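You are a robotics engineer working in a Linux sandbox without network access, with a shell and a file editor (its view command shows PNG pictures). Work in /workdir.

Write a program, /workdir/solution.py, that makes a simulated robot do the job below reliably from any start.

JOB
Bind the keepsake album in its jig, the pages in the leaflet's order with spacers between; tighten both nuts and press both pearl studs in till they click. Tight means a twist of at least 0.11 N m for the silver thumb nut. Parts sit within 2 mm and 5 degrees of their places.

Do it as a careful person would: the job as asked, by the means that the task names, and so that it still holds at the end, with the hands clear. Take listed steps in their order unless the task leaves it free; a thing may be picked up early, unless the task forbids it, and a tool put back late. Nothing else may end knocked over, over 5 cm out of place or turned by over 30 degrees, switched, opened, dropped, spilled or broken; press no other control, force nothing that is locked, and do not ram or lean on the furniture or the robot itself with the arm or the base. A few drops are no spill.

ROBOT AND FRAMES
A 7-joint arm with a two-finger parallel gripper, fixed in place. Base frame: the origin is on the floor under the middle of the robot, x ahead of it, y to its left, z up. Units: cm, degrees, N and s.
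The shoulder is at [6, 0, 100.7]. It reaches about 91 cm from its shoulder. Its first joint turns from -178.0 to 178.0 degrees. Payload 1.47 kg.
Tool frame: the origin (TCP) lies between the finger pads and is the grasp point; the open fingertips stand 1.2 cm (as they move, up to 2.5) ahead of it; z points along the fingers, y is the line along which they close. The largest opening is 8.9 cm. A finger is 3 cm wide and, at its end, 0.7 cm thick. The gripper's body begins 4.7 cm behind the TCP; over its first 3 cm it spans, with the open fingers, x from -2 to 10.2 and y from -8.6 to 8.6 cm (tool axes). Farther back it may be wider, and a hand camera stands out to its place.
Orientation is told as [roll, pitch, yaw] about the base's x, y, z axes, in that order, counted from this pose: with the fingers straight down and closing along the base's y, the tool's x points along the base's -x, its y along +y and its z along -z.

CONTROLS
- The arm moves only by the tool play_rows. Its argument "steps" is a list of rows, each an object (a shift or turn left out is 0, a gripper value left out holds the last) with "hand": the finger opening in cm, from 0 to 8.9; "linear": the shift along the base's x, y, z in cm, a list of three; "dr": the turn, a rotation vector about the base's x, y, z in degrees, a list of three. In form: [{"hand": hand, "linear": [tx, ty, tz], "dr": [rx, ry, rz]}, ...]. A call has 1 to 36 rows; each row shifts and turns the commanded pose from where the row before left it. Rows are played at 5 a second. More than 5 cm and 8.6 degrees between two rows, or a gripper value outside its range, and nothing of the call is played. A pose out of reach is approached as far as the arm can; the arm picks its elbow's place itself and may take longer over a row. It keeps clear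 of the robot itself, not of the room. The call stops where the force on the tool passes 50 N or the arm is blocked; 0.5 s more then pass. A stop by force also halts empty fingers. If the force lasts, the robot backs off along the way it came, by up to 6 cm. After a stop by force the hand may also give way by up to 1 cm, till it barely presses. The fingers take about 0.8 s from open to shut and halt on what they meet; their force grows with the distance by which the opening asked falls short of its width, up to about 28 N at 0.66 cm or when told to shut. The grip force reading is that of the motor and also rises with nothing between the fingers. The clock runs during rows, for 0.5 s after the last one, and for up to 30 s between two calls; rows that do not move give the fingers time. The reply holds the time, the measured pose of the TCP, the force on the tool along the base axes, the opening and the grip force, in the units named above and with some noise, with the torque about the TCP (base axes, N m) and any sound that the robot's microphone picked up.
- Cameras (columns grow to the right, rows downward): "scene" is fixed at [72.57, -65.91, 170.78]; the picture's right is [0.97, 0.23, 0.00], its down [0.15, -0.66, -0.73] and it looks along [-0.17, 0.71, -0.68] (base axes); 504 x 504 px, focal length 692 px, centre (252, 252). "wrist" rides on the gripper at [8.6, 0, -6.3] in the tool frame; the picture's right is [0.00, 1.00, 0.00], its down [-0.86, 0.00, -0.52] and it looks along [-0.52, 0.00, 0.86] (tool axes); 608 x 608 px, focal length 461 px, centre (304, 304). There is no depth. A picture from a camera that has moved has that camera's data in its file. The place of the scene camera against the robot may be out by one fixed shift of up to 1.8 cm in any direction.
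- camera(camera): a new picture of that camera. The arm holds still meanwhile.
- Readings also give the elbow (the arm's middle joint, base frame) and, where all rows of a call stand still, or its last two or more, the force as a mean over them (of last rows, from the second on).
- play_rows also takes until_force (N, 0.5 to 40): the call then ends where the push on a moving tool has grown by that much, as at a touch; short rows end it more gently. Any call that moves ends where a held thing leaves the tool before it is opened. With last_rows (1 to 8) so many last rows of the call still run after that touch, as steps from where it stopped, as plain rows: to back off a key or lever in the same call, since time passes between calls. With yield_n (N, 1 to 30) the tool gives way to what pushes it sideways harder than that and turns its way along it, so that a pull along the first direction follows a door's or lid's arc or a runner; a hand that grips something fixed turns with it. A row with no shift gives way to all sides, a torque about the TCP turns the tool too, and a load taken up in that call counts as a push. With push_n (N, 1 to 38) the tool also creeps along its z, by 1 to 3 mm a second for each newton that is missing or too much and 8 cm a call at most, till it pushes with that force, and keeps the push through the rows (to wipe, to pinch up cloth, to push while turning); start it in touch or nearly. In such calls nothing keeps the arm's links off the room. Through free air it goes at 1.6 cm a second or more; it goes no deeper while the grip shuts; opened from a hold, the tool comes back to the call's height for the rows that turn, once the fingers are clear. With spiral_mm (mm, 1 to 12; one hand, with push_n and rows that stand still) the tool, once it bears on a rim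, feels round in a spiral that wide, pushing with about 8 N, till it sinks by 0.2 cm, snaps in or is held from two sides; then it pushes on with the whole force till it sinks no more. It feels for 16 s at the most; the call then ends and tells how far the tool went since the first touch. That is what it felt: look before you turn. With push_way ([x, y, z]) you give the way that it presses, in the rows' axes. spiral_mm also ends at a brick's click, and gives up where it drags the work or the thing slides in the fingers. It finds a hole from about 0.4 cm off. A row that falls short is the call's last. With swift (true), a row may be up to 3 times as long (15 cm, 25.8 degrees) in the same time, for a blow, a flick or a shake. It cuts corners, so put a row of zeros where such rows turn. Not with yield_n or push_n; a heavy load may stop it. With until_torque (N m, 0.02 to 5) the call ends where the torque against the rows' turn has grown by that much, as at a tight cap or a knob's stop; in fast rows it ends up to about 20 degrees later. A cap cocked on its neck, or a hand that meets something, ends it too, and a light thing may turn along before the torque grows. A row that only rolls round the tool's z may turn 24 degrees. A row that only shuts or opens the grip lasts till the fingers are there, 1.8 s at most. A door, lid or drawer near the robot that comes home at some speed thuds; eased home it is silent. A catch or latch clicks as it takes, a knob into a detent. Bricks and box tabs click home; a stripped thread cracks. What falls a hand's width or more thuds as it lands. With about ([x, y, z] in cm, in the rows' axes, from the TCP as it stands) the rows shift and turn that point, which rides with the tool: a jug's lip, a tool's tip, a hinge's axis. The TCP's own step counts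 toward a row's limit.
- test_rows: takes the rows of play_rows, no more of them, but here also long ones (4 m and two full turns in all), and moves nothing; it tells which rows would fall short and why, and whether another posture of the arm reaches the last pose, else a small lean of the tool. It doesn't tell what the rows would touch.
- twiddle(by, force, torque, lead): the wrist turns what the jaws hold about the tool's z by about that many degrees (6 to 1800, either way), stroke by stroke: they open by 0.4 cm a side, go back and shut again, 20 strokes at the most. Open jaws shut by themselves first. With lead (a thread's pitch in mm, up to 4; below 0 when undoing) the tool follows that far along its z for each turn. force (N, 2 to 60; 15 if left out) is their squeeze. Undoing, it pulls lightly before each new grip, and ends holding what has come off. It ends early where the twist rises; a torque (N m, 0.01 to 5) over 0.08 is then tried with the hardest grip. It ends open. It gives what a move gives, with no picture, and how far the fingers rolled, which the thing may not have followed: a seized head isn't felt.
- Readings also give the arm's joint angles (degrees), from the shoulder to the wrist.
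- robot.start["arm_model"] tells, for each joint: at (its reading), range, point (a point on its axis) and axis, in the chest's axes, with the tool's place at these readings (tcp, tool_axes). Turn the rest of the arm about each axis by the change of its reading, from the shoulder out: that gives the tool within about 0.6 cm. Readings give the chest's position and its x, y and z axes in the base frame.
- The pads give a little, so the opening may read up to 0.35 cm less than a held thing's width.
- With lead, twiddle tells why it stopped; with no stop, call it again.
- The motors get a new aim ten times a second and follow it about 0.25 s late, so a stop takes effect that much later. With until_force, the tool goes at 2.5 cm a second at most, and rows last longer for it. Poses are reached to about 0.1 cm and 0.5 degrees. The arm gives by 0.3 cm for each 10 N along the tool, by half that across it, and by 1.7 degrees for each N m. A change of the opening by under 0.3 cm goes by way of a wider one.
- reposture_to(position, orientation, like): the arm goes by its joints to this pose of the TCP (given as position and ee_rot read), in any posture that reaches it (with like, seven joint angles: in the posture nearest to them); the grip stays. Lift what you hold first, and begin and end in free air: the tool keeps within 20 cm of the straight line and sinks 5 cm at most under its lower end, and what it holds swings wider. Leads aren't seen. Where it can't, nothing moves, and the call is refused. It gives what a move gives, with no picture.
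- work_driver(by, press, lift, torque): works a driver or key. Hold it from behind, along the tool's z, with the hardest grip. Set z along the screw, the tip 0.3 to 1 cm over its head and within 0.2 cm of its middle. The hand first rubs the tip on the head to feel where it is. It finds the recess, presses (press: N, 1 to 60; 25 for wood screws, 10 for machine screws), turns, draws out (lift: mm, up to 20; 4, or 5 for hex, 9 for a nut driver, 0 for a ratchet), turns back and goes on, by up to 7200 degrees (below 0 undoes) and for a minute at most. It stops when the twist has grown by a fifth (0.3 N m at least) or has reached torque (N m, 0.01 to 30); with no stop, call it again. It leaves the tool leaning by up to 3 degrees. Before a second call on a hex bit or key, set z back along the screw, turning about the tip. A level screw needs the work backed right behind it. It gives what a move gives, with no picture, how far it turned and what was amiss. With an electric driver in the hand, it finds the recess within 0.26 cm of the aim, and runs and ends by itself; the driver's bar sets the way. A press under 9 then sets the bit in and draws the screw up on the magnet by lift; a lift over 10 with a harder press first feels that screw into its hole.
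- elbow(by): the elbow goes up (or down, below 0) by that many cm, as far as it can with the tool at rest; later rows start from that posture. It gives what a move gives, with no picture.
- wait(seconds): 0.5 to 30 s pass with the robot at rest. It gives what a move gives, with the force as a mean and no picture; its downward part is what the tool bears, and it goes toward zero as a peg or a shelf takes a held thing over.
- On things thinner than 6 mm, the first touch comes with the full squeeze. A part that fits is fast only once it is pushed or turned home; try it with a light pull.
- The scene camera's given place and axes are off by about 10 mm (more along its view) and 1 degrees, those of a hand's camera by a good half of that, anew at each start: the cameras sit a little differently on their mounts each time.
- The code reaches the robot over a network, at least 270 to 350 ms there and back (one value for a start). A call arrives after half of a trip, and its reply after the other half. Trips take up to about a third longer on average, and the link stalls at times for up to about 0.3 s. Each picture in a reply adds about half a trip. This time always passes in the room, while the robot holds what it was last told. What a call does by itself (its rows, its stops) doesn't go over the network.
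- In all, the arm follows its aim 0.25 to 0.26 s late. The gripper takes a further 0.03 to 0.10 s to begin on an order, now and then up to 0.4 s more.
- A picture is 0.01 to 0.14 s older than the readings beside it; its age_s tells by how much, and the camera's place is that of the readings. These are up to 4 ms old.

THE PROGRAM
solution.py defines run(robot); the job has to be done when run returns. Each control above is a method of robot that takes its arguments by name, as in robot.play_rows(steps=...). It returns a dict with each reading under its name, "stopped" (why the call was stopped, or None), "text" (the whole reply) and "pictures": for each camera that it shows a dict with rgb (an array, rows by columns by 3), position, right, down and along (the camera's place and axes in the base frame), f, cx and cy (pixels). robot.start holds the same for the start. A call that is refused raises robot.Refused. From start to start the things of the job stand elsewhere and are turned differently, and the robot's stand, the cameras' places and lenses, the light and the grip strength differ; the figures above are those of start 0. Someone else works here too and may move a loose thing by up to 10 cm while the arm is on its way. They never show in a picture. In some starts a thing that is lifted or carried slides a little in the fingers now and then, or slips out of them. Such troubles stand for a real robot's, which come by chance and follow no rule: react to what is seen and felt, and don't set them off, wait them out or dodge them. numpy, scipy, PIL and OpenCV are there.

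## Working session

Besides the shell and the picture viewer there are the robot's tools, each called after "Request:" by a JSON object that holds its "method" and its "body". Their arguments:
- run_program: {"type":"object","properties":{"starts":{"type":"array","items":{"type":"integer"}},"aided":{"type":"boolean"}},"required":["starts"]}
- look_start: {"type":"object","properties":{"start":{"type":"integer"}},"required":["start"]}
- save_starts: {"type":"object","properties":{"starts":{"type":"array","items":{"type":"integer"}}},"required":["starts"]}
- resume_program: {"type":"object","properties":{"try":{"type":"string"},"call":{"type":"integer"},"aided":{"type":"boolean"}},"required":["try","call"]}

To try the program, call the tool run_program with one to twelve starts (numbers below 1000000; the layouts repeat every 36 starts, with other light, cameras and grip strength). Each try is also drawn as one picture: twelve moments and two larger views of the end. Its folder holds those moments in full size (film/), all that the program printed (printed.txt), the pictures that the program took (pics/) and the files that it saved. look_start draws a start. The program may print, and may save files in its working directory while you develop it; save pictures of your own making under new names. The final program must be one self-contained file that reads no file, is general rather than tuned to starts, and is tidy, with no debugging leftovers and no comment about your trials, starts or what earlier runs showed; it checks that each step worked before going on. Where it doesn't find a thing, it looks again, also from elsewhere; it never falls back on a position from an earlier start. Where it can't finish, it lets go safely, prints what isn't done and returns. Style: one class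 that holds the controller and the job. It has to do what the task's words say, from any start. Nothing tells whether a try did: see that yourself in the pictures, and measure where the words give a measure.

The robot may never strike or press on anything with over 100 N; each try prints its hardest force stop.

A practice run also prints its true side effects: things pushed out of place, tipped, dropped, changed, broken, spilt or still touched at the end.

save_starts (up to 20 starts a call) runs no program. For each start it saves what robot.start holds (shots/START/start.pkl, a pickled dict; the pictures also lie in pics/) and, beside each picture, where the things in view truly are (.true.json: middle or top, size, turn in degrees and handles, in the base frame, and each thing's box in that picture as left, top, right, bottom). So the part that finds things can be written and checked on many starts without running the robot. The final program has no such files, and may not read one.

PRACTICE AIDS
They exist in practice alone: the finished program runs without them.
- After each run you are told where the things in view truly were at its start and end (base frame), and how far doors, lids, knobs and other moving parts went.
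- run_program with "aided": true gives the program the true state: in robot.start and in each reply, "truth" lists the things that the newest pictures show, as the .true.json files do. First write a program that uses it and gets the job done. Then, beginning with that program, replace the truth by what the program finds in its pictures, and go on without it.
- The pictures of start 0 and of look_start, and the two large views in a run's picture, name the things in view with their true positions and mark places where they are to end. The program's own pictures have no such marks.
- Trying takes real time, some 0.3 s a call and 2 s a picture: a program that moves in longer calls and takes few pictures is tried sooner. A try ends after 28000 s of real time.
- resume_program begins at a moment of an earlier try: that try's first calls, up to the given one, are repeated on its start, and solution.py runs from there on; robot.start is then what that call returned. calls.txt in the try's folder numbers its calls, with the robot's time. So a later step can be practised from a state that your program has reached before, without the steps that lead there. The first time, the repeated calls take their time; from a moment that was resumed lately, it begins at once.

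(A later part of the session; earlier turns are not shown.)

```bash
cd /workdir && cat src/15_room.py src/20_cam.py src/30_cal.py
```

```text
    # ---------------------------------------------------------------- keeping clear of things

    @staticmethod
    def fingertip(opening):
        """How far the fingertips stand ahead of the TCP."""
        return np.sqrt(5.5 ** 2 - (opening / 2 - 0.85) ** 2) - 2.98

    def finger_boxes(self, tool, opening, spare=0.0):
        tip, inner = self.fingertip(opening) + spare, opening / 2 - spare
        return [box(tool, FINGER_HALF_WIDTH + spare, (side * inner, side * (inner + thick + 2 * spare)), span)
                for thick, span in ((0.7, (tip - 1.7, tip)), (1.5, (tip - 4, tip - 1.7)), (3, (-4.7, tip - 4)))
                for side in (-1, 1)]

    def hand_boxes(self, tool, opening):
        """The fingers, knuckles, body, its side box, the camera, the wrist and the forearm."""
        arm = self.posture(tool)
        forearm = pose(turn(swing(Z, arm.forearm)), arm.wrist)
        return self.finger_boxes(tool, opening) + [
            box(tool, 2, max(5.3, opening / 2 + 4.2), (-9, -4.7)), box(tool, 3.8, 5.3, (-15, -7.7)),
            box(tool, (-6, -3.5), 2, (-14, -9)), box(tool, (2, 11.5), 2, (-11, -4.7)),
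            box(tool, 4.5, (-5.7, 4.5), (-30, -15)), box(forearm, 4.5, 4.5, (-25, 4.5))]

    def obstacles(self, skip=None):
        solids = [solid for group in self.fixtures.values() for solid in group]
        return solids + [box(part.frame, *part.kind.spans) for part in self.parts
                         if part is not skip and part is not self.held]

    def clearance(self, tool, opening, obstacles):
        """The least gap between the obstacles and the hand with what it holds."""
        load = [box(tool @ self.held.grip, *self.held.kind.spans)] if self.held else []
        return gap(self.hand_boxes(tool, opening) + load, obstacles)

    @staticmethod
    def sweep(start, goal):
        """Close poses from one to another; the camera swings round by the side away from the robot."""
        def numbers(tool):
            tilt, azimuth = swing(-Z, tool[:3, 2]), bearing(tool[:3, 3] - SHOULDER)
            return np.r_[tool[:3, 3], tilt, azimuth - (azimuth - bearing(turn(-tilt) @ -tool[:3, 0])) % 360]

        first, last = numbers(start), numbers(goal)
        change = last - first
        count = int(max(length(change[:3]) / 3, (length(change[3:6]) + abs(change[6])) / 8)) + 1
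        return [pose(turn(step[3:6]) @ turn(Z * step[6]) @ DOWN, step[:3])
                for step in np.linspace(first, last, count + 1)[1:]]

    def route(self, goal, opening):
        """A clear way to the pose: straight, or else raised and drawn in toward the robot."""
        def withdrawn(tool, height, inward):
            toward = unit((SHOULDER - tool[:3, 3]) * (1, 1, 0))
            return moved(tool, inward * toward + max(0, self.table + height - tool[2, 3]) * Z)

        obstacles = self.obstacles()
        margin = min(1.5, *(self.clearance(end, opening, obstacles) - 0.1 for end in (self.aim, goal)))
        ways = [[withdrawn(self.aim, height, first), withdrawn(goal, height, last)]
                for height, first, last in product((0, 8, 12, 17, 25), (0, 3, 9, 18), (0, 3, 9, 18))]
        paths = []
        for way in ways:
            stops = [self.aim, *way, goal]
            paths.append([tool for leg in zip(stops, stops[1:]) for tool in self.sweep(*leg)])
        for path in sorted(paths, key=len):
            middle = path[len(path) // 2::-1] + path[len(path) // 2 + 1:]
            if all(self.clearance(tool, opening, obstacles) > margin and self.posture(tool).spare > 0.1
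                   for tool in middle):
                return path
        return None

    def follow(self, path, opening=None):
        """Goes along the poses, and tells whether it got to the last one."""
        if path is None or self.play(path, hand=opening, rest=2):
            return False
        self.mind_elbow()
        return length(path[-1][:3, 3] - self.tool[:3, 3]) < 1 and length(turn_between(path[-1], self.tool)) < 3

    def travel(self, goal, opening=None):
        """Goes to the pose by a clear way, by way of home if a joint's stop holds the arm up."""
        widest, load = max(opening or 0, self.reading["opening"]), self.held
        path = self.route(goal, widest)
        if self.follow(path, opening):
            return True
        if path is None or (load and not self.holding()):
            return False
        self.withdraw()
        return (not load or self.holding()) and self.follow(self.route(goal, widest), opening)

    def withdraw(self):
        """Rises, draws in toward the robot and goes home."""
        inward = (SHOULDER - self.tool[:3, 3]) * (1, 1, 0)
        raised = moved(self.tool, unit(inward) * np.clip(length(inward) - 45, 0, 30)
                       + max(0, self.table + 22 - self.tool[2, 3]) * Z)
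        self.follow(self.route(raised, self.reading["opening"]) or [moved(self.tool, 4 * Z), raised])
        self.go_home()

    # ---------------------------------------------------------------- pictures

    def view_of(self, picture, camera=None):
        """A picture with its camera's pose and its colours as log R/G, log B/G and log G."""
        if camera is None:
            axes = np.array([picture[key] for key in ("right", "down", "along")]).T
            camera = pose(axes, picture["position"])
        rgb = np.asarray(picture["rgb"], np.float32)
        red, green, blue = cv2.split(np.log(cv2.GaussianBlur(rgb, (0, 0), 0.7) + 4))
        return Record(rgb=rgb, colour=np.dstack([red - green, blue - green, green]) - self.tint,
                      camera=camera, focal=picture["f"], tool=self.tool,
                      centre=np.array([picture["cx"], picture["cy"]]) - 0.5,
                      clear=np.ones(rgb.shape[:2], np.float32))

    def snap(self):
        return self.hand_view(self.robot.camera(camera="wrist")["pictures"]["wrist"])

    def hand_view(self, picture):
        view = self.view_of(picture, self.tool @ self.mount)
        for solid in self.finger_boxes(self.tool, self.reading["opening"], 0.08):
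            self.blank(view, view.clear, solid)
        return view

    def blank(self, view, image, solid):
        """Clears the part of an image that a box covers."""
        pixels = np.clip(self.project(view, corners(solid)), -1e5, 1e5)
        cv2.fillConvexPoly(image, cv2.convexHull(pixels.round().astype(np.int32)), 0)

    @staticmethod
    def project(view, points):
        seen = local(view.camera, points)
        return view.focal * seen[..., :2] / np.maximum(seen[..., 2:], 0.1) + view.centre

    @staticmethod
    def flatten(view, image, frame, half, scale):
        """The image as it lies on the frame's xy plane; columns run along x and rows along y."""
        lens = np.array([[view.focal, 0, view.centre[0]], [0, view.focal, view.centre[1]], [0, 0, 1]])
        grid = np.array([[1 / scale, 0, -half[0]], [0, 1 / scale, -half[1]], [0, 0, 1]])
        warp = lens @ (np.linalg.inv(view.camera) @ frame)[:3, [0, 1, 3]] @ grid
        size = (round(2 * half[0] * scale) + 1, round(2 * half[1] * scale) + 1)
        return cv2.warpPerspective(image, warp, size, flags=cv2.INTER_LINEAR | cv2.WARP_INVERSE_MAP)

    def looking(self, target, distance, axes, pixel=(0, -40)):
        """The tool pose with these axes that shows the target that far from the picture's middle."""
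        ray = axes @ self.mount[:3, :3] @ unit(np.array([*pixel, 460.0]))
        return pose(axes, target - distance * ray - axes @ self.mount[:3, 3])

    def match(self, view, image, frame, half, shape, reach, yaws, scale=3):
        """Correlates a shape with an image on a plane; returns the peaks as (score, pose).

        shape(x, y) gives the expected value and the weight of each point within reach of it.
        """
        flat = self.flatten(view, image, frame, half, scale)
        size = int(reach * scale)
        y, x = np.mgrid[-size:size + 1, -size:size + 1] / scale
        best, best_yaw = np.zeros_like(flat), np.zeros_like(flat)
        for yaw in yaws:
            cos, sin = np.cos(np.radians(yaw)), np.sin(np.radians(yaw))
            value, weight = (a.astype(np.float32) for a in shape(cos * x + sin * y, cos * y - sin * x))
            value, weight = cv2.GaussianBlur(value, (0, 0), 0.7), weight / weight.sum()
            value -= (value * weight).sum()
            mean, square, joint = (cv2.filter2D(a, -1, b, borderType=cv2.BORDER_CONSTANT) for a, b in
                                   ((flat, weight), (flat * flat, weight), (flat, value * weight)))
            score = joint / np.sqrt((square - mean ** 2 + 0.02) * (value ** 2 * weight).sum())
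            best_yaw[score > best] = yaw
            best = np.maximum(best, score)
        peaks = np.argwhere((best == cv2.dilate(best, np.ones((2 * scale + 1,) * 2))) & (best > 0.3))
        found = [(best[row, column], nudge(frame, (0, 0, best_yaw[row, column],
                                                   column / scale - half[0], row / scale - half[1], 0)))
                 for row, column in peaks]
        return sorted(found, key=lambda peak: -peak[0])

    # ---------------------------------------------------------------- the jig and the camera

    def spot_jig(self, view):
        """The rough pose of the red back cover with its three buttons, or None."""
        def back_cover(x, y):
            button = np.hypot(np.minimum(abs(x), abs(abs(x) - BUTTON_X)), y - BUTTON_Y) < BUTTON_RADIUS
            card = (abs(x) < PAGE_LENGTH / 2) & (abs(y) < PAGE_WIDTH / 2)
            return card & ~button, (abs(x) < 6.3) & (abs(y) < 3.4)

        redness = view.colour[..., 0] + 1.2 * np.minimum(view.colour[..., 1] + 0.1, 0)
        found = self.match(view, np.clip((redness - 0.3) / 0.4, 0, 1), shift(40, 0, self.table + 0.5),
                           (55, 85), back_cover, 7.5, range(0, 360, 8))
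        return found[0][1] if found and found[0][0] > 0.63 else None

    def button_eyes(self, view, buttons):
        """The buttons' thread holes near this pose: their places in that frame and their pixels."""
        scale, half = 25, (6, 3)
        flat = cv2.GaussianBlur(self.flatten(view, view.rgb[..., :2].mean(2), buttons, half, scale), (0, 0), 1)
        disc = cv2.getStructuringElement(cv2.MORPH_ELLIPSE, (9, 9))
        dark = cv2.morphologyEx(flat, cv2.MORPH_BLACKHAT, disc)
        corners = lattice((-1, 1), (-1, 1)) * BUTTON_EYE
        fours = np.min([np.roll(dark, (corner * scale).round().astype(int), (0, 1))
                        for corner in corners], 0)
        grid = np.dstack(np.mgrid[:dark.shape[0], :dark.shape[1]][::-1]) / scale - half
        places, pixels = [], []
        for middle in lattice((-BUTTON_X, 0, BUTTON_X), (BUTTON_Y,)):
            near = fours * (length(grid - middle) < 1.7)
            for corner in corners if near.max() > 10 else ():
                eye = grid.reshape(-1, 2)[near.argmax()] + corner
                for _ in range(3):
                    patch = length(grid - eye) < 0.2
                    eye = np.average(grid[patch], 0, np.maximum(dark[patch] - 0.3 * dark[patch].max(), 1e-6))
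                places.append((*(middle + corner), 0))
                pixels.append(self.project(view, carry(buttons, (*eye, 0))))
        return np.reshape(places, (-1, 3)), np.reshape(pixels, (-1, 2))

    def adjust(self, views, buttons):
        """Fits the camera's mount and the buttons' pose to the views; returns the pose and misses."""
        eyes = [self.button_eyes(view, buttons) for view in views]
        mount = self.mount

        def misses(step):
            self.mount = nudge(mount, step[:6])
            for view in views:
                view.camera = view.tool @ self.mount
            frame = nudge(buttons, (0, 0, *step[6:]))
            return np.concatenate([(self.project(view, carry(frame, places)) - pixels).ravel()
                                   for view, (places, pixels) in zip(views, eyes)] + [0.3 * step[:6]])

        step = least_squares(misses, np.zeros(10), loss="cauchy", f_scale=1.0).x
        return nudge(buttons, (0, 0, *step[6:])), abs(misses(step)[:-6])

    def calibrate(self, buttons):
        """Looks at the buttons from many sides to find the camera's true mount and the jig."""
        yaw, views = bearing(buttons[:3, 0]), []
        for side, lean, roll, pixel in ((0, 0, 0, (0, -50)), (0, 28, 0, (-100, 60)),
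                                        (0, -15, -10, (-100, -160)), (-55, 15, 0, (130, -120)),
                                        (-90, 25, 0, (0, -120)), (-125, 10, 0, (-130, -120)),
                                        (-180, 0, 0, (0, -50)), (-180, 25, -10, (0, 50))):
            tool = self.looking(buttons[:3, 3], 20.5, self.tool_axes(yaw + side, lean, roll), pixel)
            if self.reaches(tool) and self.follow([tool]):
                views.append(self.snap())
        for _ in range(3):
            buttons, misses = self.adjust(views, buttons)
        if (misses < 1).sum() < 90:
            self.mount = CAMERA_MOUNT
            return False
        self.jig = self.album = buttons @ shift(z=-BACK_COVER_TOP - ORNAMENT)
        self.table = self.jig[2, 3]
        ring = carry(self.jig, lattice(np.linspace(-7, 7, 30), (-8, -7, -6, 6, 7), (0,)))
        seen = np.concatenate([self.sample(view, view.colour, ring)[self.shown(view, ring)] for view in views])
        self.tint[:2] = np.median(seen[seen[:, 2] <= np.median(seen[:, 2]), :2], 0) - TABLE_COLOUR
        self.fixtures = {"table": [box(self.jig, 100, 100, (-5, 0))],
                         "jig": [box(self.jig, 7.6, 4.1, (0, 0.6)), box(self.jig, 6.3, 3.4, (0, 1.5))]}
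        self.note_album(self.jig)
        return True

    def note_album(self, frame):
        """Keeps the album's place; it has some play in the jig."""
        self.album = pose(turn(Z * bearing(frame[:3, 0])), (*frame[:2, 3], self.table))
        self.fixtures["posts"] = [box(self.album @ shift(x, POST_Y), 0.22, 0.22, (0, POST_TOP))
                                  for x in (-POST_X, POST_X)]

    def find_jig(self):
        """Finds the jig with the scene camera or from above, then exactly with the hand camera."""
        seen = self.spot_jig(self.view_of(self.robot.start["pictures"]["scene"]))
        self.go_home()
        sweep = [SHOULDER * (1, 1, 0) + 58 * turn(Z * side) @ X + self.table * Z for side in (30, 0, 60, -30)]
        for spot in ([] if seen is None else [seen[:3, 3]]) + sweep:
            tool = self.looking(spot, 35, self.tool_axes(bearing(spot - SHOULDER) - 80, 25))
            if self.follow([tool], WIDE_OPEN):
                seen = self.spot_jig(self.snap())
                if seen is not None and self.calibrate(seen):
                    return
                self.go_home()
        raise Unfinished("the jig was not found")
```

```bash
cd /workdir && cat src/35_plates.py src/38_rounds.py
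```

```text
    # ---------------------------------------------------------------- finding flat things

    @staticmethod
    def likeness(colours, colour, spread=0.2):
        return np.exp(-np.sum(((colours[..., :len(colour)] - colour) / spread) ** 2, -1)).astype(np.float32)

    def sample(self, view, image, points):
        pixels = self.project(view, points).astype(np.float32)
        values = cv2.remap(image, pixels.reshape(-1, pixels.shape[-2], 2), None, cv2.INTER_LINEAR)
        return values.reshape(pixels.shape[:-1] + image.shape[2:])

    def shown(self, view, points):
        """Which of the points lie in the picture, clear of the fingers."""
        return self.sample(view, view.clear, points) > 0.99

    def face_colour(self, view, kind, frame):
        """The colour that the plate's face has in this picture."""
        points = carry(frame, FACE_GRID * kind.size)
        colours = self.sample(view, view.colour, points)
        weights = self.likeness(colours, kind.colour) * self.shown(view, points)
        return np.median(colours[weights >= 0.5 * weights.max()], 0)

    def plate_edges(self, view, kind, frame, reach):
        """Searches across the outline for the plate's edges, each seen as a plane through the camera.

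        Where a side face shows, the edge may be anywhere on it: that is its slack, in pixels.
        """
        eye, white = view.camera[:3, 3], tuple(kind.colour) == WHITE
        rays = local(frame, eye) - kind.outline
        facing = np.maximum(np.sum(unit(rays) * kind.outward, 1), 0) * ((kind.sides < 4) | (not white))
        points = kind.outline - np.outer(facing > 0, Z * kind.size[2] * (0.5 if white else 1))
        slack = facing * kind.size[2] * view.focal / length(rays) * (0.5 if white else 0.15)
        stride = length(frame[:3, 3] - eye) / view.focal / 2
        span, count = max(4, round(0.25 / stride)), round(reach / stride)
        offsets = np.arange(-count - span, count + span + 1) * stride
        lines = carry(frame, points[:, None] + kind.outward[:, None] * offsets[:, None])
        colours = self.sample(view, view.colour, lines)
        like = self.likeness(colours, self.face_colour(view, kind, frame)[:2], 0.11 if white else 0.22)
        weights = (like + 1e-6) * np.exp(3 * colours[..., 2]) * (offsets < 0)
        light = np.average(colours[..., 2], 1, weights)[:, None]
        like *= np.exp(-((colours[..., 2] - light) / (0.25 if white else 1.2)) ** 2)
        total, offsets = np.cumsum(like, 1), offsets[span:-span]
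        drop = (2 * total[:, span:-span] - total[:, :-2 * span] - total[:, 2 * span:]) / span
        slope = length(gaussian_filter1d(self.sample(view, view.rgb, lines), 1.5, 1, order=1))[:, span:-span]
        best = (np.maximum(drop, 0) ** 2 * slope * np.exp(-0.7 * (offsets / reach) ** 2)).argmax(1)
        near = slope ** 4 * (abs(np.arange(len(offsets)) - best[:, None]) <= 3) + 1e-9
        seen = carry(frame, points + kind.outward * (near @ offsets / near.sum(1))[:, None])
        planes = unit(np.cross(seen - eye, np.cross(Z, kind.outward) @ frame[:3, :3].T))
        found = drop[np.arange(len(points)), best] > 0.25
        usable = self.shown(view, lines[:, span:-span:2]).all(1) & ((facing == 0) | (kind.sides < 4))
        return [column[usable] for column in (points, planes, 0 * points + eye, kind.sides, slack, found)]

    def fit(self, views, kind, frame, reaches=(1.0, 0.6, 0.3, 0.15), stiffness=(0.1, 0.1, 0, 0, 0, 0)):
        """Fits a plate's pose to its edges, held to the guess by a stiffness for each turn and shift.

        Returns the pose and its support: the share of the outline that fits, or 0 if sides are amiss.
        """
        start, spread, pull = frame, 0.0, np.r_[np.maximum(stiffness, 0.01), 1.0 if kind.flat else 30.0]
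        edges = self.plate_edges if kind.flat else self.round_edges
        for reach in reaches:
            points, planes, eyes, sides, slack, found = map(np.concatenate, zip(
                *(edges(view, kind, frame, reach) for view in views)))
            for _ in range(5):
                rays = carry(frame, points) - eyes
                normals = planes * (views[0].focal / length(rays))[:, None]
                misses = np.sum(rays * normals, 1) + spread
                normals = normals @ frame[:3, :3]
                slopes = np.c_[np.radians(np.cross(points, normals)), normals, np.ones(len(points))]
                weights = found / (1 + (misses ** 2 + 9 * slack ** 2) / (0.4 + 3 * reach) ** 2)
                drift = np.r_[turn_between(start, frame) @ start[:3, :3], local(start, frame[:3, 3]), spread]
                step = -np.linalg.solve((slopes.T * weights) @ slopes + np.diag(pull ** 2),
                                        (slopes.T * weights) @ misses + pull ** 2 * drift)
                frame, spread = nudge(frame, step), spread + step[6]
        fitting = found & (abs(misses) < 1.3 + slack)
        shares = [fitting[sides == side].mean() for side in range(5) if (sides == side).sum() > 3]
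        lenient = bool(not kind.flat or kind.rails or fitting[sides == 4].sum() > max(9, 0.75 * (sides == 4).sum()))
        whole = len(shares) >= 4 and sorted(shares)[lenient] > 0.25 and abs(spread) < 1.5
        self.dbg = (np.round(shares, 2), round(spread, 2))
        return frame, fitting.mean() if whole else 0.0

    def confirm_plate(self, views, kind, guess):
        """The pose of a plate that lies near a guess, turned so that its holes fit, or None."""
        def contrast(frame):
            return self.hole_contrast(views[-1], kind, frame)

        if length(self.face_colour(views[-1], kind, guess)[:2] - kind.colour) > 0.22:
            return None
        best, support = None, 0.55
        for tilt in ((0, 0), (20, 0), (-20, 0), (0, 12), (0, -12))[:5 if kind.width == PAGE_WIDTH else 1]:
            frame = self.fit(views, kind, nudge(guess, (*tilt, 0, 0, 0, 0)), (1.0, 0.6, 0.3))[0]
            if kind.width == PAGE_WIDTH:
                frame = min(frame, nudge(frame, (0, 0, 180, 0, 0, 0)), key=contrast)
            frame, share = self.fit(views, kind, frame, (0.3, 0.15))
            if share > support and -0.6 < frame[2, 3] - self.table < 8 and (kind.rails or contrast(frame) < 0.6):
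                best, support = frame, share
            if support > 0.85:
                break
        return best

    def spot_plates(self, view, kind, around, radius):
        """The poses of the plates of a kind that a picture shows within a radius of a point."""
        def card(x, y):
            outside = np.maximum(abs(x) - kind.size[0] / 2, abs(y) - kind.size[1] / 2)
            return outside < 0, abs(outside) < 0.9

        image = self.likeness(view.colour, kind.colour, 0.22) * view.clear
        if kind.rails:
            image = 1 - self.likeness(view.colour, TABLE_COLOUR, 0.3)
        elif kind is SPACER:
            image = np.clip(view.colour[..., 2] + 3 * np.minimum(view.colour[..., 1], 0), 3, 6) * view.clear
        for name in ("leaflet", "jig") if kind is COVER else ("leaflet",):
            self.blank(view, image, self.fixtures[name][0])
        plane = moved(self.jig, np.r_[(around - self.jig[:3, 3])[:2], 0.8 if kind.rails else 1.5])
        yaws = range(-30, 31, 4) if kind.rails else range(0, 180, 7)
        peaks = self.match(view, image, plane, (radius, radius), card, length(kind.size) / 2 + 1, yaws)
        found = []
        for _, frame in peaks[:14 if kind is SPACER else 3]:
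            if all(length(frame[:3, 3] - other[:3, 3]) > kind.width * 0.7 for other in found):
                frame = self.confirm_plate([view], kind, frame)
                if frame is not None and all(length(frame[:3, 3] - other[:3, 3]) > 1 for other in found):
                    found.append(frame)
        return found

    def hole_contrast(self, view, kind, frame):
        """How much like the plate's face its post holes look, from 0 to 1."""
        points = carry(frame, [(x + dx, y + dy, 0) for x, y, _ in kind.holes[:2]
                               for dx, dy in lattice((-0.12, 0, 0.12), (-0.12, 0, 0.12))])
        like = self.likeness(self.sample(view, view.colour, points), self.face_colour(view, kind, frame), 0.3)
        shown = self.shown(view, points)
        return like[shown].mean() if shown.any() else 0.55

    # ---------------------------------------------------------------- the leaflet

    def spot_leaflet(self, view):
        """The pose of the white sheet that leans behind the jig, or None."""
        sheet = pose(turn(X * LEAFLET_SLOPE), Z * LEAFLET_FOOT) @ shift(y=LEAFLET.width / 2)
        frames = [self.jig @ pose(turn(Z * yaw), (x, y, 0)) @ sheet
                  for x, y, yaw in lattice(range(-8, 13), range(4, 20), range(-15, 16, 3))]
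        blue = view.colour[..., 1] + view.colour[..., 2]
        inside, outside = (np.array([carry(frame, LEAFLET.outline + side * LEAFLET.outward) for frame in frames])
                           for side in (-0.6, 0.6))
        steps = np.clip(self.sample(view, blue, inside) - self.sample(view, blue, outside), -0.15, 0.15)
        best = frames[(steps * self.shown(view, inside) * self.shown(view, outside)).sum(1).argmax()]
        frame, share = self.fit([view], LEAFLET, best, (1.0, 0.6, 0.4))
        return frame if share > 0.5 else None

    def page_order(self, view, sheet):
        """The pages in the order of the leaflet's panels 2 to 6, by the colour of each new page."""
        colours = np.array([kind.colour for kind in PAGES]) - WHITE
        votes = []
        for panel in range(1, 6):
            middle = np.array([-15.0 + 10.0 * (panel % 4), 7.9 - 8.3 * (panel // 4), 0])
            patch = middle + lattice(np.linspace(-2.6, 2.6, 40), np.linspace(-1.3, 1.3, 20), (0,))
            seen = self.sample(view, view.colour, carry(sheet, patch))[:, :2] - self.face_colour(view, LEAFLET, sheet)[:2]
            seen = seen[length(seen) > 0.2]
            votes.append((angle(seen[:, None], colours) < 22).sum(0))
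        panels, pages = linear_sum_assignment(votes, maximize=True)
        return [PAGES[page] for page in pages] if np.array(votes)[panels, pages].min() > 40 else None

    # ---------------------------------------------------------------- finding nuts and studs

    @staticmethod
    def unhidden(kind, points, ray):
        """Which points of a round part its own body leaves in sight along a ray."""
        steps = points[:, None] + np.arange(0.1, 1.9, 0.12)[:, None] * ray
        radii, heights = kind.profile.T
        body = np.interp(steps[..., 2], 0.97 * heights + np.arange(len(heights)) * 1e-4, radii, 0, 0)
        return (length(steps[..., :2]) > body - 0.02).all(1)

    def contour(self, kind, ray):
        """Evenly spread points on a round part's rims and outline as seen along a ray, with normals."""
        radius, height, outward, upward = kind.meridian.T
        cosine = -upward * ray[2] / np.maximum(outward * length(ray[:2]), 1e-9)
        grazed = np.tile((abs(cosine) < 1) & (outward > 0.1), 2)
        azimuth = np.arctan2(ray[1], ray[0]) + np.outer((-1, 1), np.arccos(np.clip(cosine, -1, 1))).ravel()
        spokes = np.c_[np.cos(azimuth), np.sin(azimuth), 0 * azimuth]
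        radius, height, outward, upward = np.tile(kind.meridian, (2, 1)).T[..., None]
        points = np.r_[kind.rims, (radius * spokes + height * Z)[grazed]]
        normals = np.r_[unit(np.cross(np.cross(Z, kind.rims), ray)), (outward * spokes + upward * Z)[grazed]]
        seen = self.unhidden(kind, points, ray)
        points, normals = points[seen], normals[seen]
        crowded = np.tril(length(np.cross(points[:, None] - points, ray)) < 0.07, -1)
        keep = np.ones(len(points), bool)
        for index in np.flatnonzero(crowded.any(1)):
            keep[index] = not (crowded[index] & keep).any()
        return points[keep], normals[keep]

    def round_edges(self, view, kind, frame, reach):
        """Searches across a round part's contour for its edges; returns what plate_edges does."""
        eye = view.camera[:3, 3]
        ray = unit(local(frame, eye))
        points, normals = self.contour(kind, ray)
        stride = length(frame[:3, 3] - eye) / view.focal / 2
        offsets = np.arange(-round(reach / stride) - 4, round(reach / stride) + 5) * stride
        lines = carry(frame, points[:, None] + normals[:, None] * offsets[:, None])
        slope = length(gaussian_filter1d(np.sqrt(self.sample(view, view.rgb, lines)), 1.2, 1, order=1))
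        best = (slope * np.exp(-(offsets / reach) ** 2)).argmax(1)
        near = slope ** 4 * (abs(np.arange(len(offsets)) - best[:, None]) <= 3) + 1e-12
        seen = carry(frame, points + normals * (near @ offsets / near.sum(1))[:, None])
        planes = unit(np.cross(seen - eye, np.cross(ray, normals) @ frame[:3, :3].T))
        sides = (bearing(self.project(view, seen) - self.project(view, frame[:3, 3])) // 90 % 4).astype(int)
        found = slope[np.arange(len(points)), best] > 0.1
        usable = self.shown(view, lines[:, 3:-3]).all(1)
        return [column[usable] for column in (points, planes, 0 * points + eye, sides, 0.0 * sides, found)]

    def round_guesses(self, view, kind, place):
        """Poses of a round part near a place, scored by edges and by brass, the likeliest first."""
        def pick(image, points):
            pixels = (self.project(view, points)[:, None] + shifts[:, None]).round().astype(int)
            return image[tuple(np.clip(pixels, 0, len(image) - 1).T[::-1])].T

        slopes = cv2.Sobel(view.colour, -1, 1, 0, scale=1 / 8) + 1j * cv2.Sobel(view.colour, -1, 0, 1, scale=1 / 8)
        grain = (slopes ** 2).sum(2) / ((abs(slopes) ** 2).sum(2) + 0.035 ** 2)
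        brass = np.clip((-view.colour[..., 1] - 0.45) / 0.3, 0, 1) * view.clear
        scale, ray = view.focal / local(view.camera, place)[2], unit(view.camera[:3, 3] - place)
        shifts, guesses = lattice(*[np.arange(-7, 8) * max(1, round(0.07 * scale))] * 2), []
        for slant in range(0, 181, 12):
            own_ray = turn(Y * slant) @ Z
            rolls = np.linspace(0, 360, int(28 * own_ray[0]) + 1, endpoint=False)
            frames = [pose(turn(ray * roll) @ turn(swing(Z, ray)) @ turn(-Y * slant), place) for roll in rolls]
            points, normals = self.contour(kind, own_ray)
            skin = kind.skin[self.unhidden(kind, kind.skin, own_ray)]
            golden = (skin[:, 2] > kind.brass[0]) & (skin[:, 2] < kind.brass[1])
            points, beside, skin = (np.array([carry(frame, spots) for frame in frames])
                                    for spots in (points, points + 0.1 * normals, skin))
            across = unit(self.project(view, beside) - self.project(view, points)) @ (1, -1j)
            edges = ((pick(grain, points) * across[:, None] ** 2).real - 0.3) * pick(view.clear, points)
            scores = edges.sum(2) + 40 * np.where(golden, pick(brass, skin) - 0.4, -pick(brass, skin)).mean(2)
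            guesses += [(row.max(), moved(frame, view.camera[:3, :2] @ shifts[row.argmax()] / scale))
                        for row, frame in zip(scores, frames)]
        return sorted(guesses, key=lambda guess: -guess[0])

    def bare_table(self, view):
        """Marks the pixels that show the table top."""
        bare = (self.likeness(view.colour, TABLE_COLOUR, 0.05) * view.clear > 0.5) & (view.colour[..., 2] > 4)
        return cv2.morphologyEx(np.uint8(bare), cv2.MORPH_OPEN, np.ones((13, 13)))

    def small_things(self, view, around, radius):
        """The kinds and places of compact silver or brass spots around a point, the plainest first."""
        scale, plane, bare = 10, moved(self.jig, around - self.jig[:3, 3]), self.bare_table(view)
        if not bare.any():
            return []
        free = cv2.fillConvexPoly(0 * view.clear, cv2.convexHull(cv2.findNonZero(bare)), 1)
        free *= cv2.erode(view.clear, np.ones((5, 5)))
        plates = [box(part.frame, *part.kind.spans) for part in self.parts if part.kind.flat]
        for solid in self.fixtures["leaflet"] + self.fixtures["jig"] + plates if around[2] < self.table + 4 else ():
            self.blank(view, free, solid)
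        colour, free = (self.flatten(view, image, plane, (radius, radius), scale) for image in (view.colour, free))
        red, blue, light = cv2.split(colour)
        lines = [cv2.line(np.zeros((31, 31), np.uint8), (k, 0), (30 - k, 30), 1) for k in range(0, 30, 5)]
        lines += [line.T[::-1].copy() for line in lines]
        bluer, yellower, greyer = (
            np.min([cv2.morphologyEx(image, cv2.MORPH_TOPHAT, line) for line in lines], 0) * (free > 0.99)
            for image in (blue, -blue, -red))
        silver = np.clip(np.maximum(bluer - 0.02, greyer - 0.3) / 0.08, 0, 1) * (np.hypot(red, blue) < 0.16)
        brass = (np.clip((yellower - 0.03) / 0.12, 0, 1) * (blue + 0.55 * red < -0.16)
                 * (light > np.median(view.colour[bare > 0, 2]) - 0.75))
        silver, brass = (cv2.GaussianBlur(image, (0, 0), 0.5 * scale) for image in (silver, brass))
        ground = sum(self.likeness(colour, *tone) for tone in ((TABLE_COLOUR, 0.07), (BROWN, 0.2), (COVER.colour, 0.3)))
        strength = (silver + brass) * (cv2.blur(ground, (45, 45)) > 0.3)
        peaks = np.argwhere((strength == cv2.dilate(strength, np.ones((19, 19)))) & (strength > 0.08))
        return [(STUD if brass[row, column] > 0.045 else NUT,
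                 carry(plane, (column / scale - radius, row / scale - radius, 0)))
                for row, column in sorted(peaks, key=lambda peak: -strength[tuple(peak)])]

    def confirm_round(self, views, around):
        """The kind and pose of the nut or stud that two views show near a point, or None."""
        spots = [min((place for _, place in self.small_things(view, around, 5)), default=around,
                     key=lambda place: length(place - around)) for view in views]
        pairs = []
        for kind in (NUT, STUD):
            firsts, seconds = (self.round_guesses(view, kind, spot) for view, spot in zip(views, spots))
            axes = np.array([frame[:3, 2] for _, frame in seconds])
            for score, frame in firsts[:40]:
                other_score, other = seconds[np.argmax(angle(axes, frame[:3, 2]) < 15)]
                pairs.append((score + other_score, kind, frame, other))
        for score, kind, *frames in sorted(pairs, key=lambda pair: -pair[0])[:3]:
            eyes = np.array([view.camera[:3, 3] for view in views])
            rays = unit(np.array([frame[:3, 3] for frame in frames]) - eyes)
            ranges = np.linalg.lstsq(rays.T * (1, -1), eyes[1] - eyes[0], rcond=None)[0]
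            frame = pose(frames[0][:3, :3], (eyes + ranges[:, None] * rays).mean(0))
            frame, share = self.fit(views, kind, frame, (0.25, 0.15, 0.1), (0.1, 0.1, 9, 0, 0, 0))
            if angle(frame[:3, 2], Z) < 26:
                standing = pose(place=carry(frame, 0.4 * Z) - 0.4 * Z)
                standing, other_share = self.fit(views, kind, standing, (0.2, 0.1), (99, 99, 99, 0, 0, 0))
                if other_share > share - 0.15:
                    foot = standing[2, 3] + kind.spans[2][0] - self.table
                    error = min(foot, foot - SPACER_REST.size[2], key=abs)
                    frame = moved(standing, -error * (abs(error) < 0.25) * rays.sum(0) / rays[:, 2].sum())
                    share = other_share
            if score > 15 and share > 0.6 and 0.1 < frame[2, 3] - self.table < 7:
                return kind, frame
        return None
```

```bash
cd /workdir && cat src/40_stock.py src/45_pick.py
```

```text
    # ---------------------------------------------------------------- taking stock

    def look_at(self, target, distance, leans=(31, 20, 40, 10, 50, 0, 60), pixel=(0, -20)):
        """A picture of a point from the first side that the hand can safely get to, or None."""
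        obstacles, ahead = self.obstacles(), bearing(self.jig[:3, 0]) - 90
        for farther, lean, side in product((0, 5, 10), leans, (0, -30, 30, -60, 60)):
            tool = self.looking(target, distance + farther, self.tool_axes(ahead + side, lean), pixel)
            if self.reaches(tool) and self.clearance(tool, WIDE_OPEN, obstacles) > 1.5:
                if self.travel(tool, WIDE_OPEN):
                    return self.snap()
        return None

    def read_leaflet(self):
        for distance, leans in ((46, (62, 56, 50)), (52, (56, 50, 44)), (40, (64, 58, 52))):
            view = self.look_at(carry(self.jig, (2, 16, 11)), distance, leans)
            sheet = view and self.spot_leaflet(view)
            order = sheet is not None and self.page_order(view, sheet)
            if order:
                self.fixtures["leaflet"] = [box(sheet, 21.1, (-15.6, 15), (-19, 0.2))]
                return order
        raise Unfinished("the leaflet could not be read")

    def loose(self, kind):
        return [part for part in self.parts if part.kind is kind and not part.done]

    def placed(self, kind):
        return [part for part in self.parts if part.kind is kind and part.done]

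    def survey(self, wanted=None, aside=(0, 0)):
        """Looks over the table: all of it, or until a part of the wanted kind turns up."""
        for x, y, distance in SURVEY:
            if not self.loose(wanted):
                self.take_stock(carry(self.jig, (x + aside[0], y + aside[1], 0)), distance)

    def take_stock(self, spot, distance=32):
        """Looks down on a spot and notes the parts, the rests and the bare table around it."""
        spot = np.r_[spot[:2], self.table]
        view = self.look_at(spot, distance)
        if view is None:
            return
        for kind in (SPACER, COVER, *PAGES):
            if kind is SPACER or not self.placed(kind):
                for frame in self.spot_plates(view, kind, spot, 26):
                    if not self.threaded(kind, frame) and (kind is not SPACER or frame[2, 3] < self.table + 4):
                        self.enter(kind, frame, view)
        for kind, place in self.small_things(view, spot + 0.9 * Z, 26):
            self.enter(kind, pose(place=place), view)
        for cover in self.placed(COVER):
            for kind, place in self.small_things(view, cover.frame[:3, 3] + 0.8 * Z, 6):
                x, y, _ = local(cover.frame, place)
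                if max(abs(x) - PAGE_LENGTH / 2, abs(y) - PAGE_WIDTH / 2, 1 - np.hypot(abs(x) - POST_X, y - POST_Y)) < 0:
                    self.enter(kind, pose(place=place), view)
        for rest, kinds in ((SPACER_REST, [SPACER]), (PAGE_REST, PAGES)):
            places = [part.frame[:3, 3] for kind in kinds for part in self.loose(kind)]
            if rest.name not in self.fixtures and len(places) > 3 and length(np.mean(places, 0) - spot) < 18:
                for frame in self.spot_plates(view, rest, np.mean(places, 0), 23)[:1]:
                    frame = pose(turn(Z * bearing(frame[:3, 0])), (*frame[:2, 3], self.table + 0.8))
                    self.fixtures[rest.name] = [box(frame, *rest.spans)] + [
                        box(frame @ shift(x), 0.4, rest.width / 2, (0, 0.8)) for x in rest.rails]
        bare = self.flatten(view, self.bare_table(view), self.jig, MAP_HALF, MAP_SCALE)
        self.tabletop |= cv2.morphologyEx(bare, cv2.MORPH_CLOSE, np.ones((9, 9)))

    def threaded(self, kind, frame):
        """Whether a plate at this pose has both posts through its holes."""
        holes = local(self.album, carry(frame, [(x, y, 0) for x, y, _ in kind.holes[:2]]))
        return (length(np.c_[abs(holes[:, 0]) - POST_X, holes[:, 1] - POST_Y]) < 0.5).all()

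    def enter(self, kind, frame, view):
        """Notes a part that was seen, unless it is known from a better view."""
        pixel = self.project(view, frame[:3, 3])
        seen = Record(kind=kind, frame=frame, doubt=length(pixel - view.centre), done=False, grip=None)
        for part in self.parts:
            apart = length(self.project(view, part.frame[:3, 3]) - pixel)
            if (part.kind is kind and not part.done and (kind is not SPACER or apart < 18) if kind.flat
                    else not part.kind.flat and apart < 20):
                if seen.doubt < part.doubt and not part.done:
                    vars(part).update(vars(seen))
                return
        if kind.flat or self.misses(seen) < 3:
            self.parts.append(seen)

    def misses(self, part):
        """How often a close look has found nothing where this part seems to be."""
        return sum(kind is part.kind and length(place - part.frame[:3, 3]) < 1.5 for kind, place in self.missed)

    def lose(self, part):
        """Forgets where a part was, and looks for it around there."""
        self.parts = [other for other in self.parts if other is not part]
        self.take_stock(part.frame[:3, 3])

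    def examine(self, part):
        """Takes a close look at a part, and tells whether it is there."""
        place, kind = part.frame[:3, 3], part.kind
        if kind.flat:
            view = self.look_at(place, 22)
            frame = view and self.confirm_plate([view], kind, part.frame)
        else:
            views = [self.look_at(place, 19, pixel=(aside, -60)) for aside in (-170, 170)]
            part.kind, frame = all(views) and self.confirm_round(views, place) or (kind, None)
        if frame is None:
            self.missed.append((kind, place))
            self.lose(part)
            return False
        part.frame, part.doubt = frame, 0
        return part.kind is kind

    def find(self, kind):
        """The handiest loose part of a kind; the table is searched again if none is known."""
        for aside in ((0, 0), (-5, 6), (5, -6)):
            self.survey(kind, aside)
        if not self.loose(kind):
            raise Unfinished(f"no {kind.name} was found")
        return min(self.loose(kind), key=lambda part: (self.misses(part), length(part.frame[:3, 3] - SHOULDER)))

    # ---------------------------------------------------------------- picking up

    def ease_to(self, goal, heights, touch=2.5):
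        """Comes down on a pose by stages, making good the arm's lag; tells whether it was stopped."""
        return any(self.play([self.corrected(moved(goal, height * Z))], step=0.2, rest=2, until_force=touch)
                   for height in heights)

    def plate_pinches(self, part, skews):
        """Ways to pinch a plate across its width, square to it or with the fingertips level.

        Each way is its cost, its depth, the width between the fingers and the tool's pose.
        """
        kind, roll = part.kind, np.degrees(np.arcsin(part.frame[2, 1]))
        for slant, skew, side in product((roll,) if kind is SPACER or abs(roll) < 3 else (0, roll), skews, (0, 180)):
            stand = nudge(part.frame, (-slant, 0, 0, 0, 0, 0))
            slant, stagger = abs(slant) * (kind is not SPACER), np.tan(np.radians(abs(skew)))
            stand = nudge(stand, (0, 0, side, 0, 0, -kind.width / 2 * np.sin(np.radians(slant))))
            width = kind.width * np.hypot(1, stagger) + 0.5 * stagger
            for lean in (0, 7, -7, 14, -14, 22, -22, 30, 38, 46, 53, 58)[7 * (skew != 0):]:
                axes = self.tool_axes(0, lean)
                for offset, depth in product((0, 0.8, -0.8, 1.6, -1.6, 2.5, 3.5), (0.55, 0.45, 0.35, 0.28, 0.2, 0.14)):
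                    tips = (0, 0, FINGER_HALF_WIDTH * abs(axes[2, 0]) - depth)
                    if abs(offset) + stagger * kind.width / 2 < 3.8:
                        yield (abs(lean) / 10 + 0.7 * abs(offset) + slant / 4 + abs(skew) - 5 * depth, depth, width,
                               stand @ pose(turn(Z * skew), X * offset) @ pose(axes, tips - self.fingertip(width) * axes[:, 2]))

    def round_pinches(self, part):
        """Ways to pinch a nut or a stud across its axis, best those that let it be stood upright."""
        axis, bite = part.frame[:3, 2], 0.4 if part.kind is NUT else 0.24
        yaws = range(0, 360, 15) if abs(axis[2]) > 0.99 else bearing(axis) + np.array([0, 180])
        for yaw in yaws:
            pitch = bearing((turn(Z * -yaw) @ axis)[[2, 0]]) if axis[2] < 0.99 else 0
            for lean in {np.clip(pitch, -22, 56), -20, -10, 0, 10, 20, 30, 40, 48, 56}:
                askew = (lean - pitch + 180) % 360 - 180
                left = abs(askew - np.clip(askew, -22, 56))
                axes = self.tool_axes(yaw, lean)
                for offset, share in product((0, 0.5, -0.5, 0.9, -0.9, 1.15, -1.15), (1, 0.75, 0.5)):
                    middle = (offset, 0, self.fingertip(part.kind.width) - share * bite)
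                    yield (left / 4 + abs(askew) / 20 + abs(offset) - 3 * share, share * bite, part.kind.width,
                           pose(axes, part.frame[:3, 3] - axes @ middle))

    def choose_pinch(self, part, suits=None):
        """The best pinch that is in reach and clear of other things, and whose grip suits, or None.

        Where any grip will do, a wide plate may also be pinched askew, which reaches farther.
        """
        obstacles, unsuitable = self.obstacles(part), set()
        skews = (0,) if suits or part.kind.width < PAGE_WIDTH else (0, 12, -12, 22, -22, 30, -30, 37, -37, 44, -44)
        ways = self.plate_pinches(part, skews) if part.kind.flat else self.round_pinches(part)
        for _, depth, width, tool in sorted(ways, key=lambda way: way[0] - way[3][:3, 1] @ self.tool[:3, 1] / 4):
            grip, raised = np.linalg.inv(tool) @ part.frame, moved(tool, 3 * Z)
            key = tuple(grip[:3, 0 if part.kind.flat else 2:].round(2).flat)
            if key in unsuitable or not (self.reaches(tool) and self.reaches(raised, 0.3)):
                continue
            for opening in (min(width + 1.2, WIDE_OPEN), width + 0.7):
                hand = self.hand_boxes(tool, opening)
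                if (gap(hand[:6] + self.finger_boxes(tool, width), obstacles) > 0.05
                        and gap(hand[6:] + self.hand_boxes(raised, opening), obstacles) > 0.5):
                    if suits is None or suits(grip):
                        return Record(tool=tool, width=width, opening=opening, depth=depth)
                    unsuitable.add(key)
                    break
        return None

    def pick(self, part, suits=None):
        """Picks a part up in a way that suits, after a last look from just above it.

        Returns None if there is no such way, else whether the part came along.
        """
        pinch = self.choose_pinch(part, suits)
        if pinch is None:
            return None
        hovers = (moved(pinch.tool, up * Z - back * pinch.tool[:3, 2]) for up, back in ((6, 0), (3, 3), (3, 0)))
        if not any(self.reaches(hover, 0.3) and self.travel(hover, pinch.opening) for hover in hovers):
            return None
        view = self.snap()
        if part.kind.flat:
            frame = self.confirm_plate([view], part.kind, part.frame)
        else:
            frame, share = self.fit([view], part.kind, part.frame, (0.2, 0.1), (1, 1, 9, 20, 20, 20))
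            frame = part.frame if share > 0.5 and length(frame[:3, 3] - part.frame[:3, 3]) < 0.15 else None
        if frame is None:
            self.lose(part)
            return False
        part.frame, part.doubt, planned = frame, 0, pinch.tool
        pinch = self.choose_pinch(part, suits)
        if not pinch or length(turn_between(planned, pinch.tool)) > 25 or length((planned - pinch.tool)[:3, 3]) > 3:
            return False
        return self.grip_at(part, pinch)

    def grip_at(self, part, pinch):
        """Comes down, shuts the fingers and lifts; tells whether the part came along."""
        self.play([moved(pinch.tool, 3 * Z), moved(pinch.tool, 1.6 * Z)], hand=pinch.opening, step=1.5, rest=2)
        if self.ease_to(pinch.tool, (1.0, 0)):
            self.play([moved(self.tool, 0.08 * Z)])
        if self.tool[2, 3] - pinch.tool[2, 3] < pinch.depth - 0.08:
            self.set_hand(max(0, part.kind.width - 1.5))
            self.held, part.grip, part.width = part, np.linalg.inv(self.tool) @ part.frame, pinch.width
        part.doubt = np.inf
        by_posts = gap([box(part.frame, *part.kind.spans)], self.fixtures["posts"]) < 0.3
        self.play([moved(self.aim, 0.6 * Z)], step=0.3, rest=0)
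        self.play([moved(self.aim, (POST_TOP if by_posts else 2.4) * Z)], step=1.2)
        return self.holding()

    def holding(self):
        """Whether the part is still between the fingers; if not, it is taken to lie under them."""
        part = self.held
        if part and not 0.9 * part.kind.width - 0.35 < self.reading["opening"] < 1.1 * part.width + 0.05:
            part.frame, self.held = self.tool @ part.grip, None
            part.frame[2, 3] = min(part.frame[2, 3], self.table + 1.5)
            self.set_hand(part.width + 0.7)
        return self.held is not None

    def measure_grip(self):
        """Finds how the held part lies in the fingers; tells whether it could."""
        part, view = self.held, self.snap()
        guess = self.tool @ part.grip
        if part.kind.flat:
            stiffness = (2 if part.kind is SPACER else 0.1, 0.05, 0, 0, 0, 0)
            skew = (bearing(part.grip[:3, :3].T @ Y) % 180) - 90
            fits = (self.fit([view], part.kind, nudge(guess, (0, 0, yaw, slip, 0, 0)), (0.8, 0.5, 0.25, 0.12), stiffness)
                    for slip in (0, 1, -1, 2, -2) for yaw in np.linspace(0, skew, int(abs(skew) / 8) + 1))
        else:
            guesses = [guess] + [frame for _, frame in self.round_guesses(view, part.kind, guess[:3, 3])[:2]]
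            fits = (self.fit([view], part.kind, self.squared(frame), (0.2, 0.12, 0.08), (9, 0.3, 9, 9, 9, 9))
                    for frame in guesses)
        support = 0.7
        for frame, share in fits:
            if share > support:
                part.grip, support = np.linalg.inv(self.tool) @ frame, share
            if support > 0.82:
                break
        return support > 0.7

    def squared(self, frame):
        """A round part's pose with its axis square to the fingers' closing, which is then its y."""
        closing = self.tool[:3, 1]
        across = unit(np.cross(closing, frame[:3, 2]))
        return pose(np.c_[across, closing, np.cross(across, closing)], frame[:3, 3])

    # ---------------------------------------------------------------- putting down

    def let_go(self, rise=5.0):
        part, self.held = self.held, None
        part.frame = self.tool @ part.grip
        self.set_hand(min(self.reading["opening"], part.width) + 0.85)
        self.play([moved(self.aim, 1.0 * Z), moved(self.aim, rise * Z)], step=1.5, rest=2)

    def on_table(self, points):
        cells = ((local(self.jig, points)[:, :2] + MAP_HALF) * MAP_SCALE).round().astype(int)
        return self.tabletop[tuple(np.clip(cells[:, ::-1], 0, np.subtract(self.tabletop.shape, 1)).T)].all()

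    def put_down(self):
        """Sets the held part on free table, as nearly upright as the hand allows, for a better grip."""
        part, obstacles = self.held, self.obstacles()
        kind, (x, _, z) = part.kind, part.grip[:3, 2]
        pitch = bearing(np.array([-z, x]))
        lean, ahead = np.clip(pitch, -21, 56), bearing(self.jig[:3, 0])
        next_leans = (0,) if abs(pitch - lean) < 20 else (0, 54)
        body = corners(box(np.eye(4), *kind.spans)) if kind.flat else np.r_[kind.rims, kind.skin]
        spots = lattice(range(-12, 52, 2), range(-16, 9, 2), range(-210, 31, 30))
        for x, y, side in sorted(spots, key=lambda spot: length((spot - (0, -10, -60)) * (1, 1, 0.04))):
            place, tool = carry(self.jig, (x, y, 0)), pose(self.tool_axes(ahead + side, lean))
            fingers = np.concatenate([corners(solid) for solid in self.finger_boxes(tool, kind.width)])
            points = carry(tool @ part.grip, body)
            tool[:3, 3] = place - (*(tool @ part.grip)[:2, 3], np.r_[points, fingers][:, 2].min() - 0.06)
            yaw = bearing((tool @ part.grip)[:3, 0]) if kind.flat else ahead + side
            room = box(pose(turn(Z * yaw), place), kind.spans[0] + 1.5, kind.width / 2 + 2, (0, 2))
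            later = [pose(axes, place + Z - self.fingertip(kind.width) * axes[:, 2] + axes[2, 0] * Z)
                     for axes in (self.tool_axes(ahead + side, other) for other in next_leans)]
            if (self.on_table(corners(room)) and gap([room], obstacles[1:]) > 0 and all(
                    self.reaches(other) and self.reaches(moved(other, 6 * Z))
                    and gap(self.hand_boxes(other, part.width + 1.2), obstacles[1:]) > 1 for other in [tool] + later)):
                if self.travel(moved(tool, 3 * Z)) and self.holding():
                    self.ease_to(tool, (0.8, 0))
                    self.let_go()
                return
        raise Unfinished(f"there was no room to put the {kind.name} down")

    # ---------------------------------------------------------------- things that no pinch can take

    def slide_rest(self, way):
        """Slides the emptied page rest over the table by one of its rails; tells whether it did."""
        solids = self.fixtures[PAGE_REST.name]
        for rail in solids[2:4]:
            frame = pose(turn(Z * bearing(rail[:3, 1])), carry(rail, (0, -0.25, 1)))
            pinch = self.choose_pinch(Record(kind=RAIL, frame=frame))
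            if pinch and self.travel(moved(pinch.tool, 3 * Z), pinch.opening) and not self.ease_to(pinch.tool, (1, 0)):
                self.set_hand(0)
                start, gripped = self.tool, self.reading["opening"] > 0.3
                self.play([moved(self.aim, way * gripped)], step=0.5, rest=2, until_force=10)
                way = (self.tool - start)[:3, 3] * (1, 1, 0)
                self.fixtures[PAGE_REST.name] = [moved(solid, way) for solid in solids]
                self.set_hand(pinch.opening)
                self.play([moved(self.aim, 4 * Z)], step=1.5)
                return gripped
        return False

    def hook(self, part):
        """Draws a plate's nearer end toward the robot, with the shut fingertips behind its far edge."""
        obstacles = self.obstacles(part)
        near = np.sign(((SHOULDER - part.frame[:3, 3]) * (1, 1, 0)) @ part.frame[:3, :3])
        for x, depth, lean in product((2.5, 0), (0.3, 0.22), (30, 38, 46, 54)):
            edge = carry(part.frame, (near[0] * x, -near[1] * part.kind.width / 2, -depth))
            out = unit((edge - SHOULDER) * (1, 1, 0))
            axes = self.tool_axes(bearing(-out), lean)
            tool = pose(axes, edge + 0.7 * out - axes @ (-FINGER_HALF_WIDTH, 0, self.fingertip(0)))
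            hand = self.hand_boxes(tool, 0) + self.hand_boxes(moved(tool, -HOOK_PULL * out), 0)
            if self.reaches(tool, 0.2) and gap(hand, obstacles) > 0.03 and self.travel(moved(tool, 2.5 * Z), 0):
                self.ease_to(tool, (1.0, 0))
                self.play([moved(self.aim, -HOOK_PULL * out)], step=0.4, until_force=6)
                self.play([moved(self.tool, 0.4 * out + Z), moved(self.tool, 4 * Z)], step=1.5)
                return True
        return False

    def bring_near(self, part):
        """Makes room before a plate that lies out of reach at the page rest, or draws it nearer."""
        rest, shifted = self.fixtures.get(PAGE_REST.name), False
        if part.kind is COVER and rest and self.rest_slid is None and gap([box(part.frame, *COVER.spans)], rest) < 5:
            others = [solid for solid in self.obstacles(part)[1:] if not any(solid is own for own in rest)]
            ways = [self.jig[:3, :2] @ way for way in ((0, -7), (-3, -6), (3, -6), (0, -4), (-4, 0))]
            for way in ways:
                if gap([moved(rest[0], way), moved(rest[0], way / 2)], others) > min(0.5, gap(rest[:1], others) - 0.1):
                    shifted = self.slide_rest(way)
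                    self.rest_slid = (self.fixtures[PAGE_REST.name][0] - rest[0])[:3, 3]
                    break
        if not (shifted or part.kind.flat and self.hook(part)):
            self.missed.append((part.kind, part.frame[:3, 3]))
        self.lose(part)

    def fetch(self, kind, suits):
        """Gets a part of this kind into the fingers with a grip that suits, shifting it first if need be."""
        for _ in range(16):
            part = self.find(kind)
            if (part.doubt == np.inf or part.doubt and not kind.flat) and not self.examine(part):
                continue
            picked = self.pick(part, suits)
            if picked:
                return part
            if picked is None and (not part.doubt or self.examine(part)):
                picked = self.pick(part)
                if picked:
                    self.measure_grip()
                    self.put_down()
                elif picked is None:
                    self.bring_near(part)
        raise Unfinished(f"a {kind.name} could not be picked up")
```

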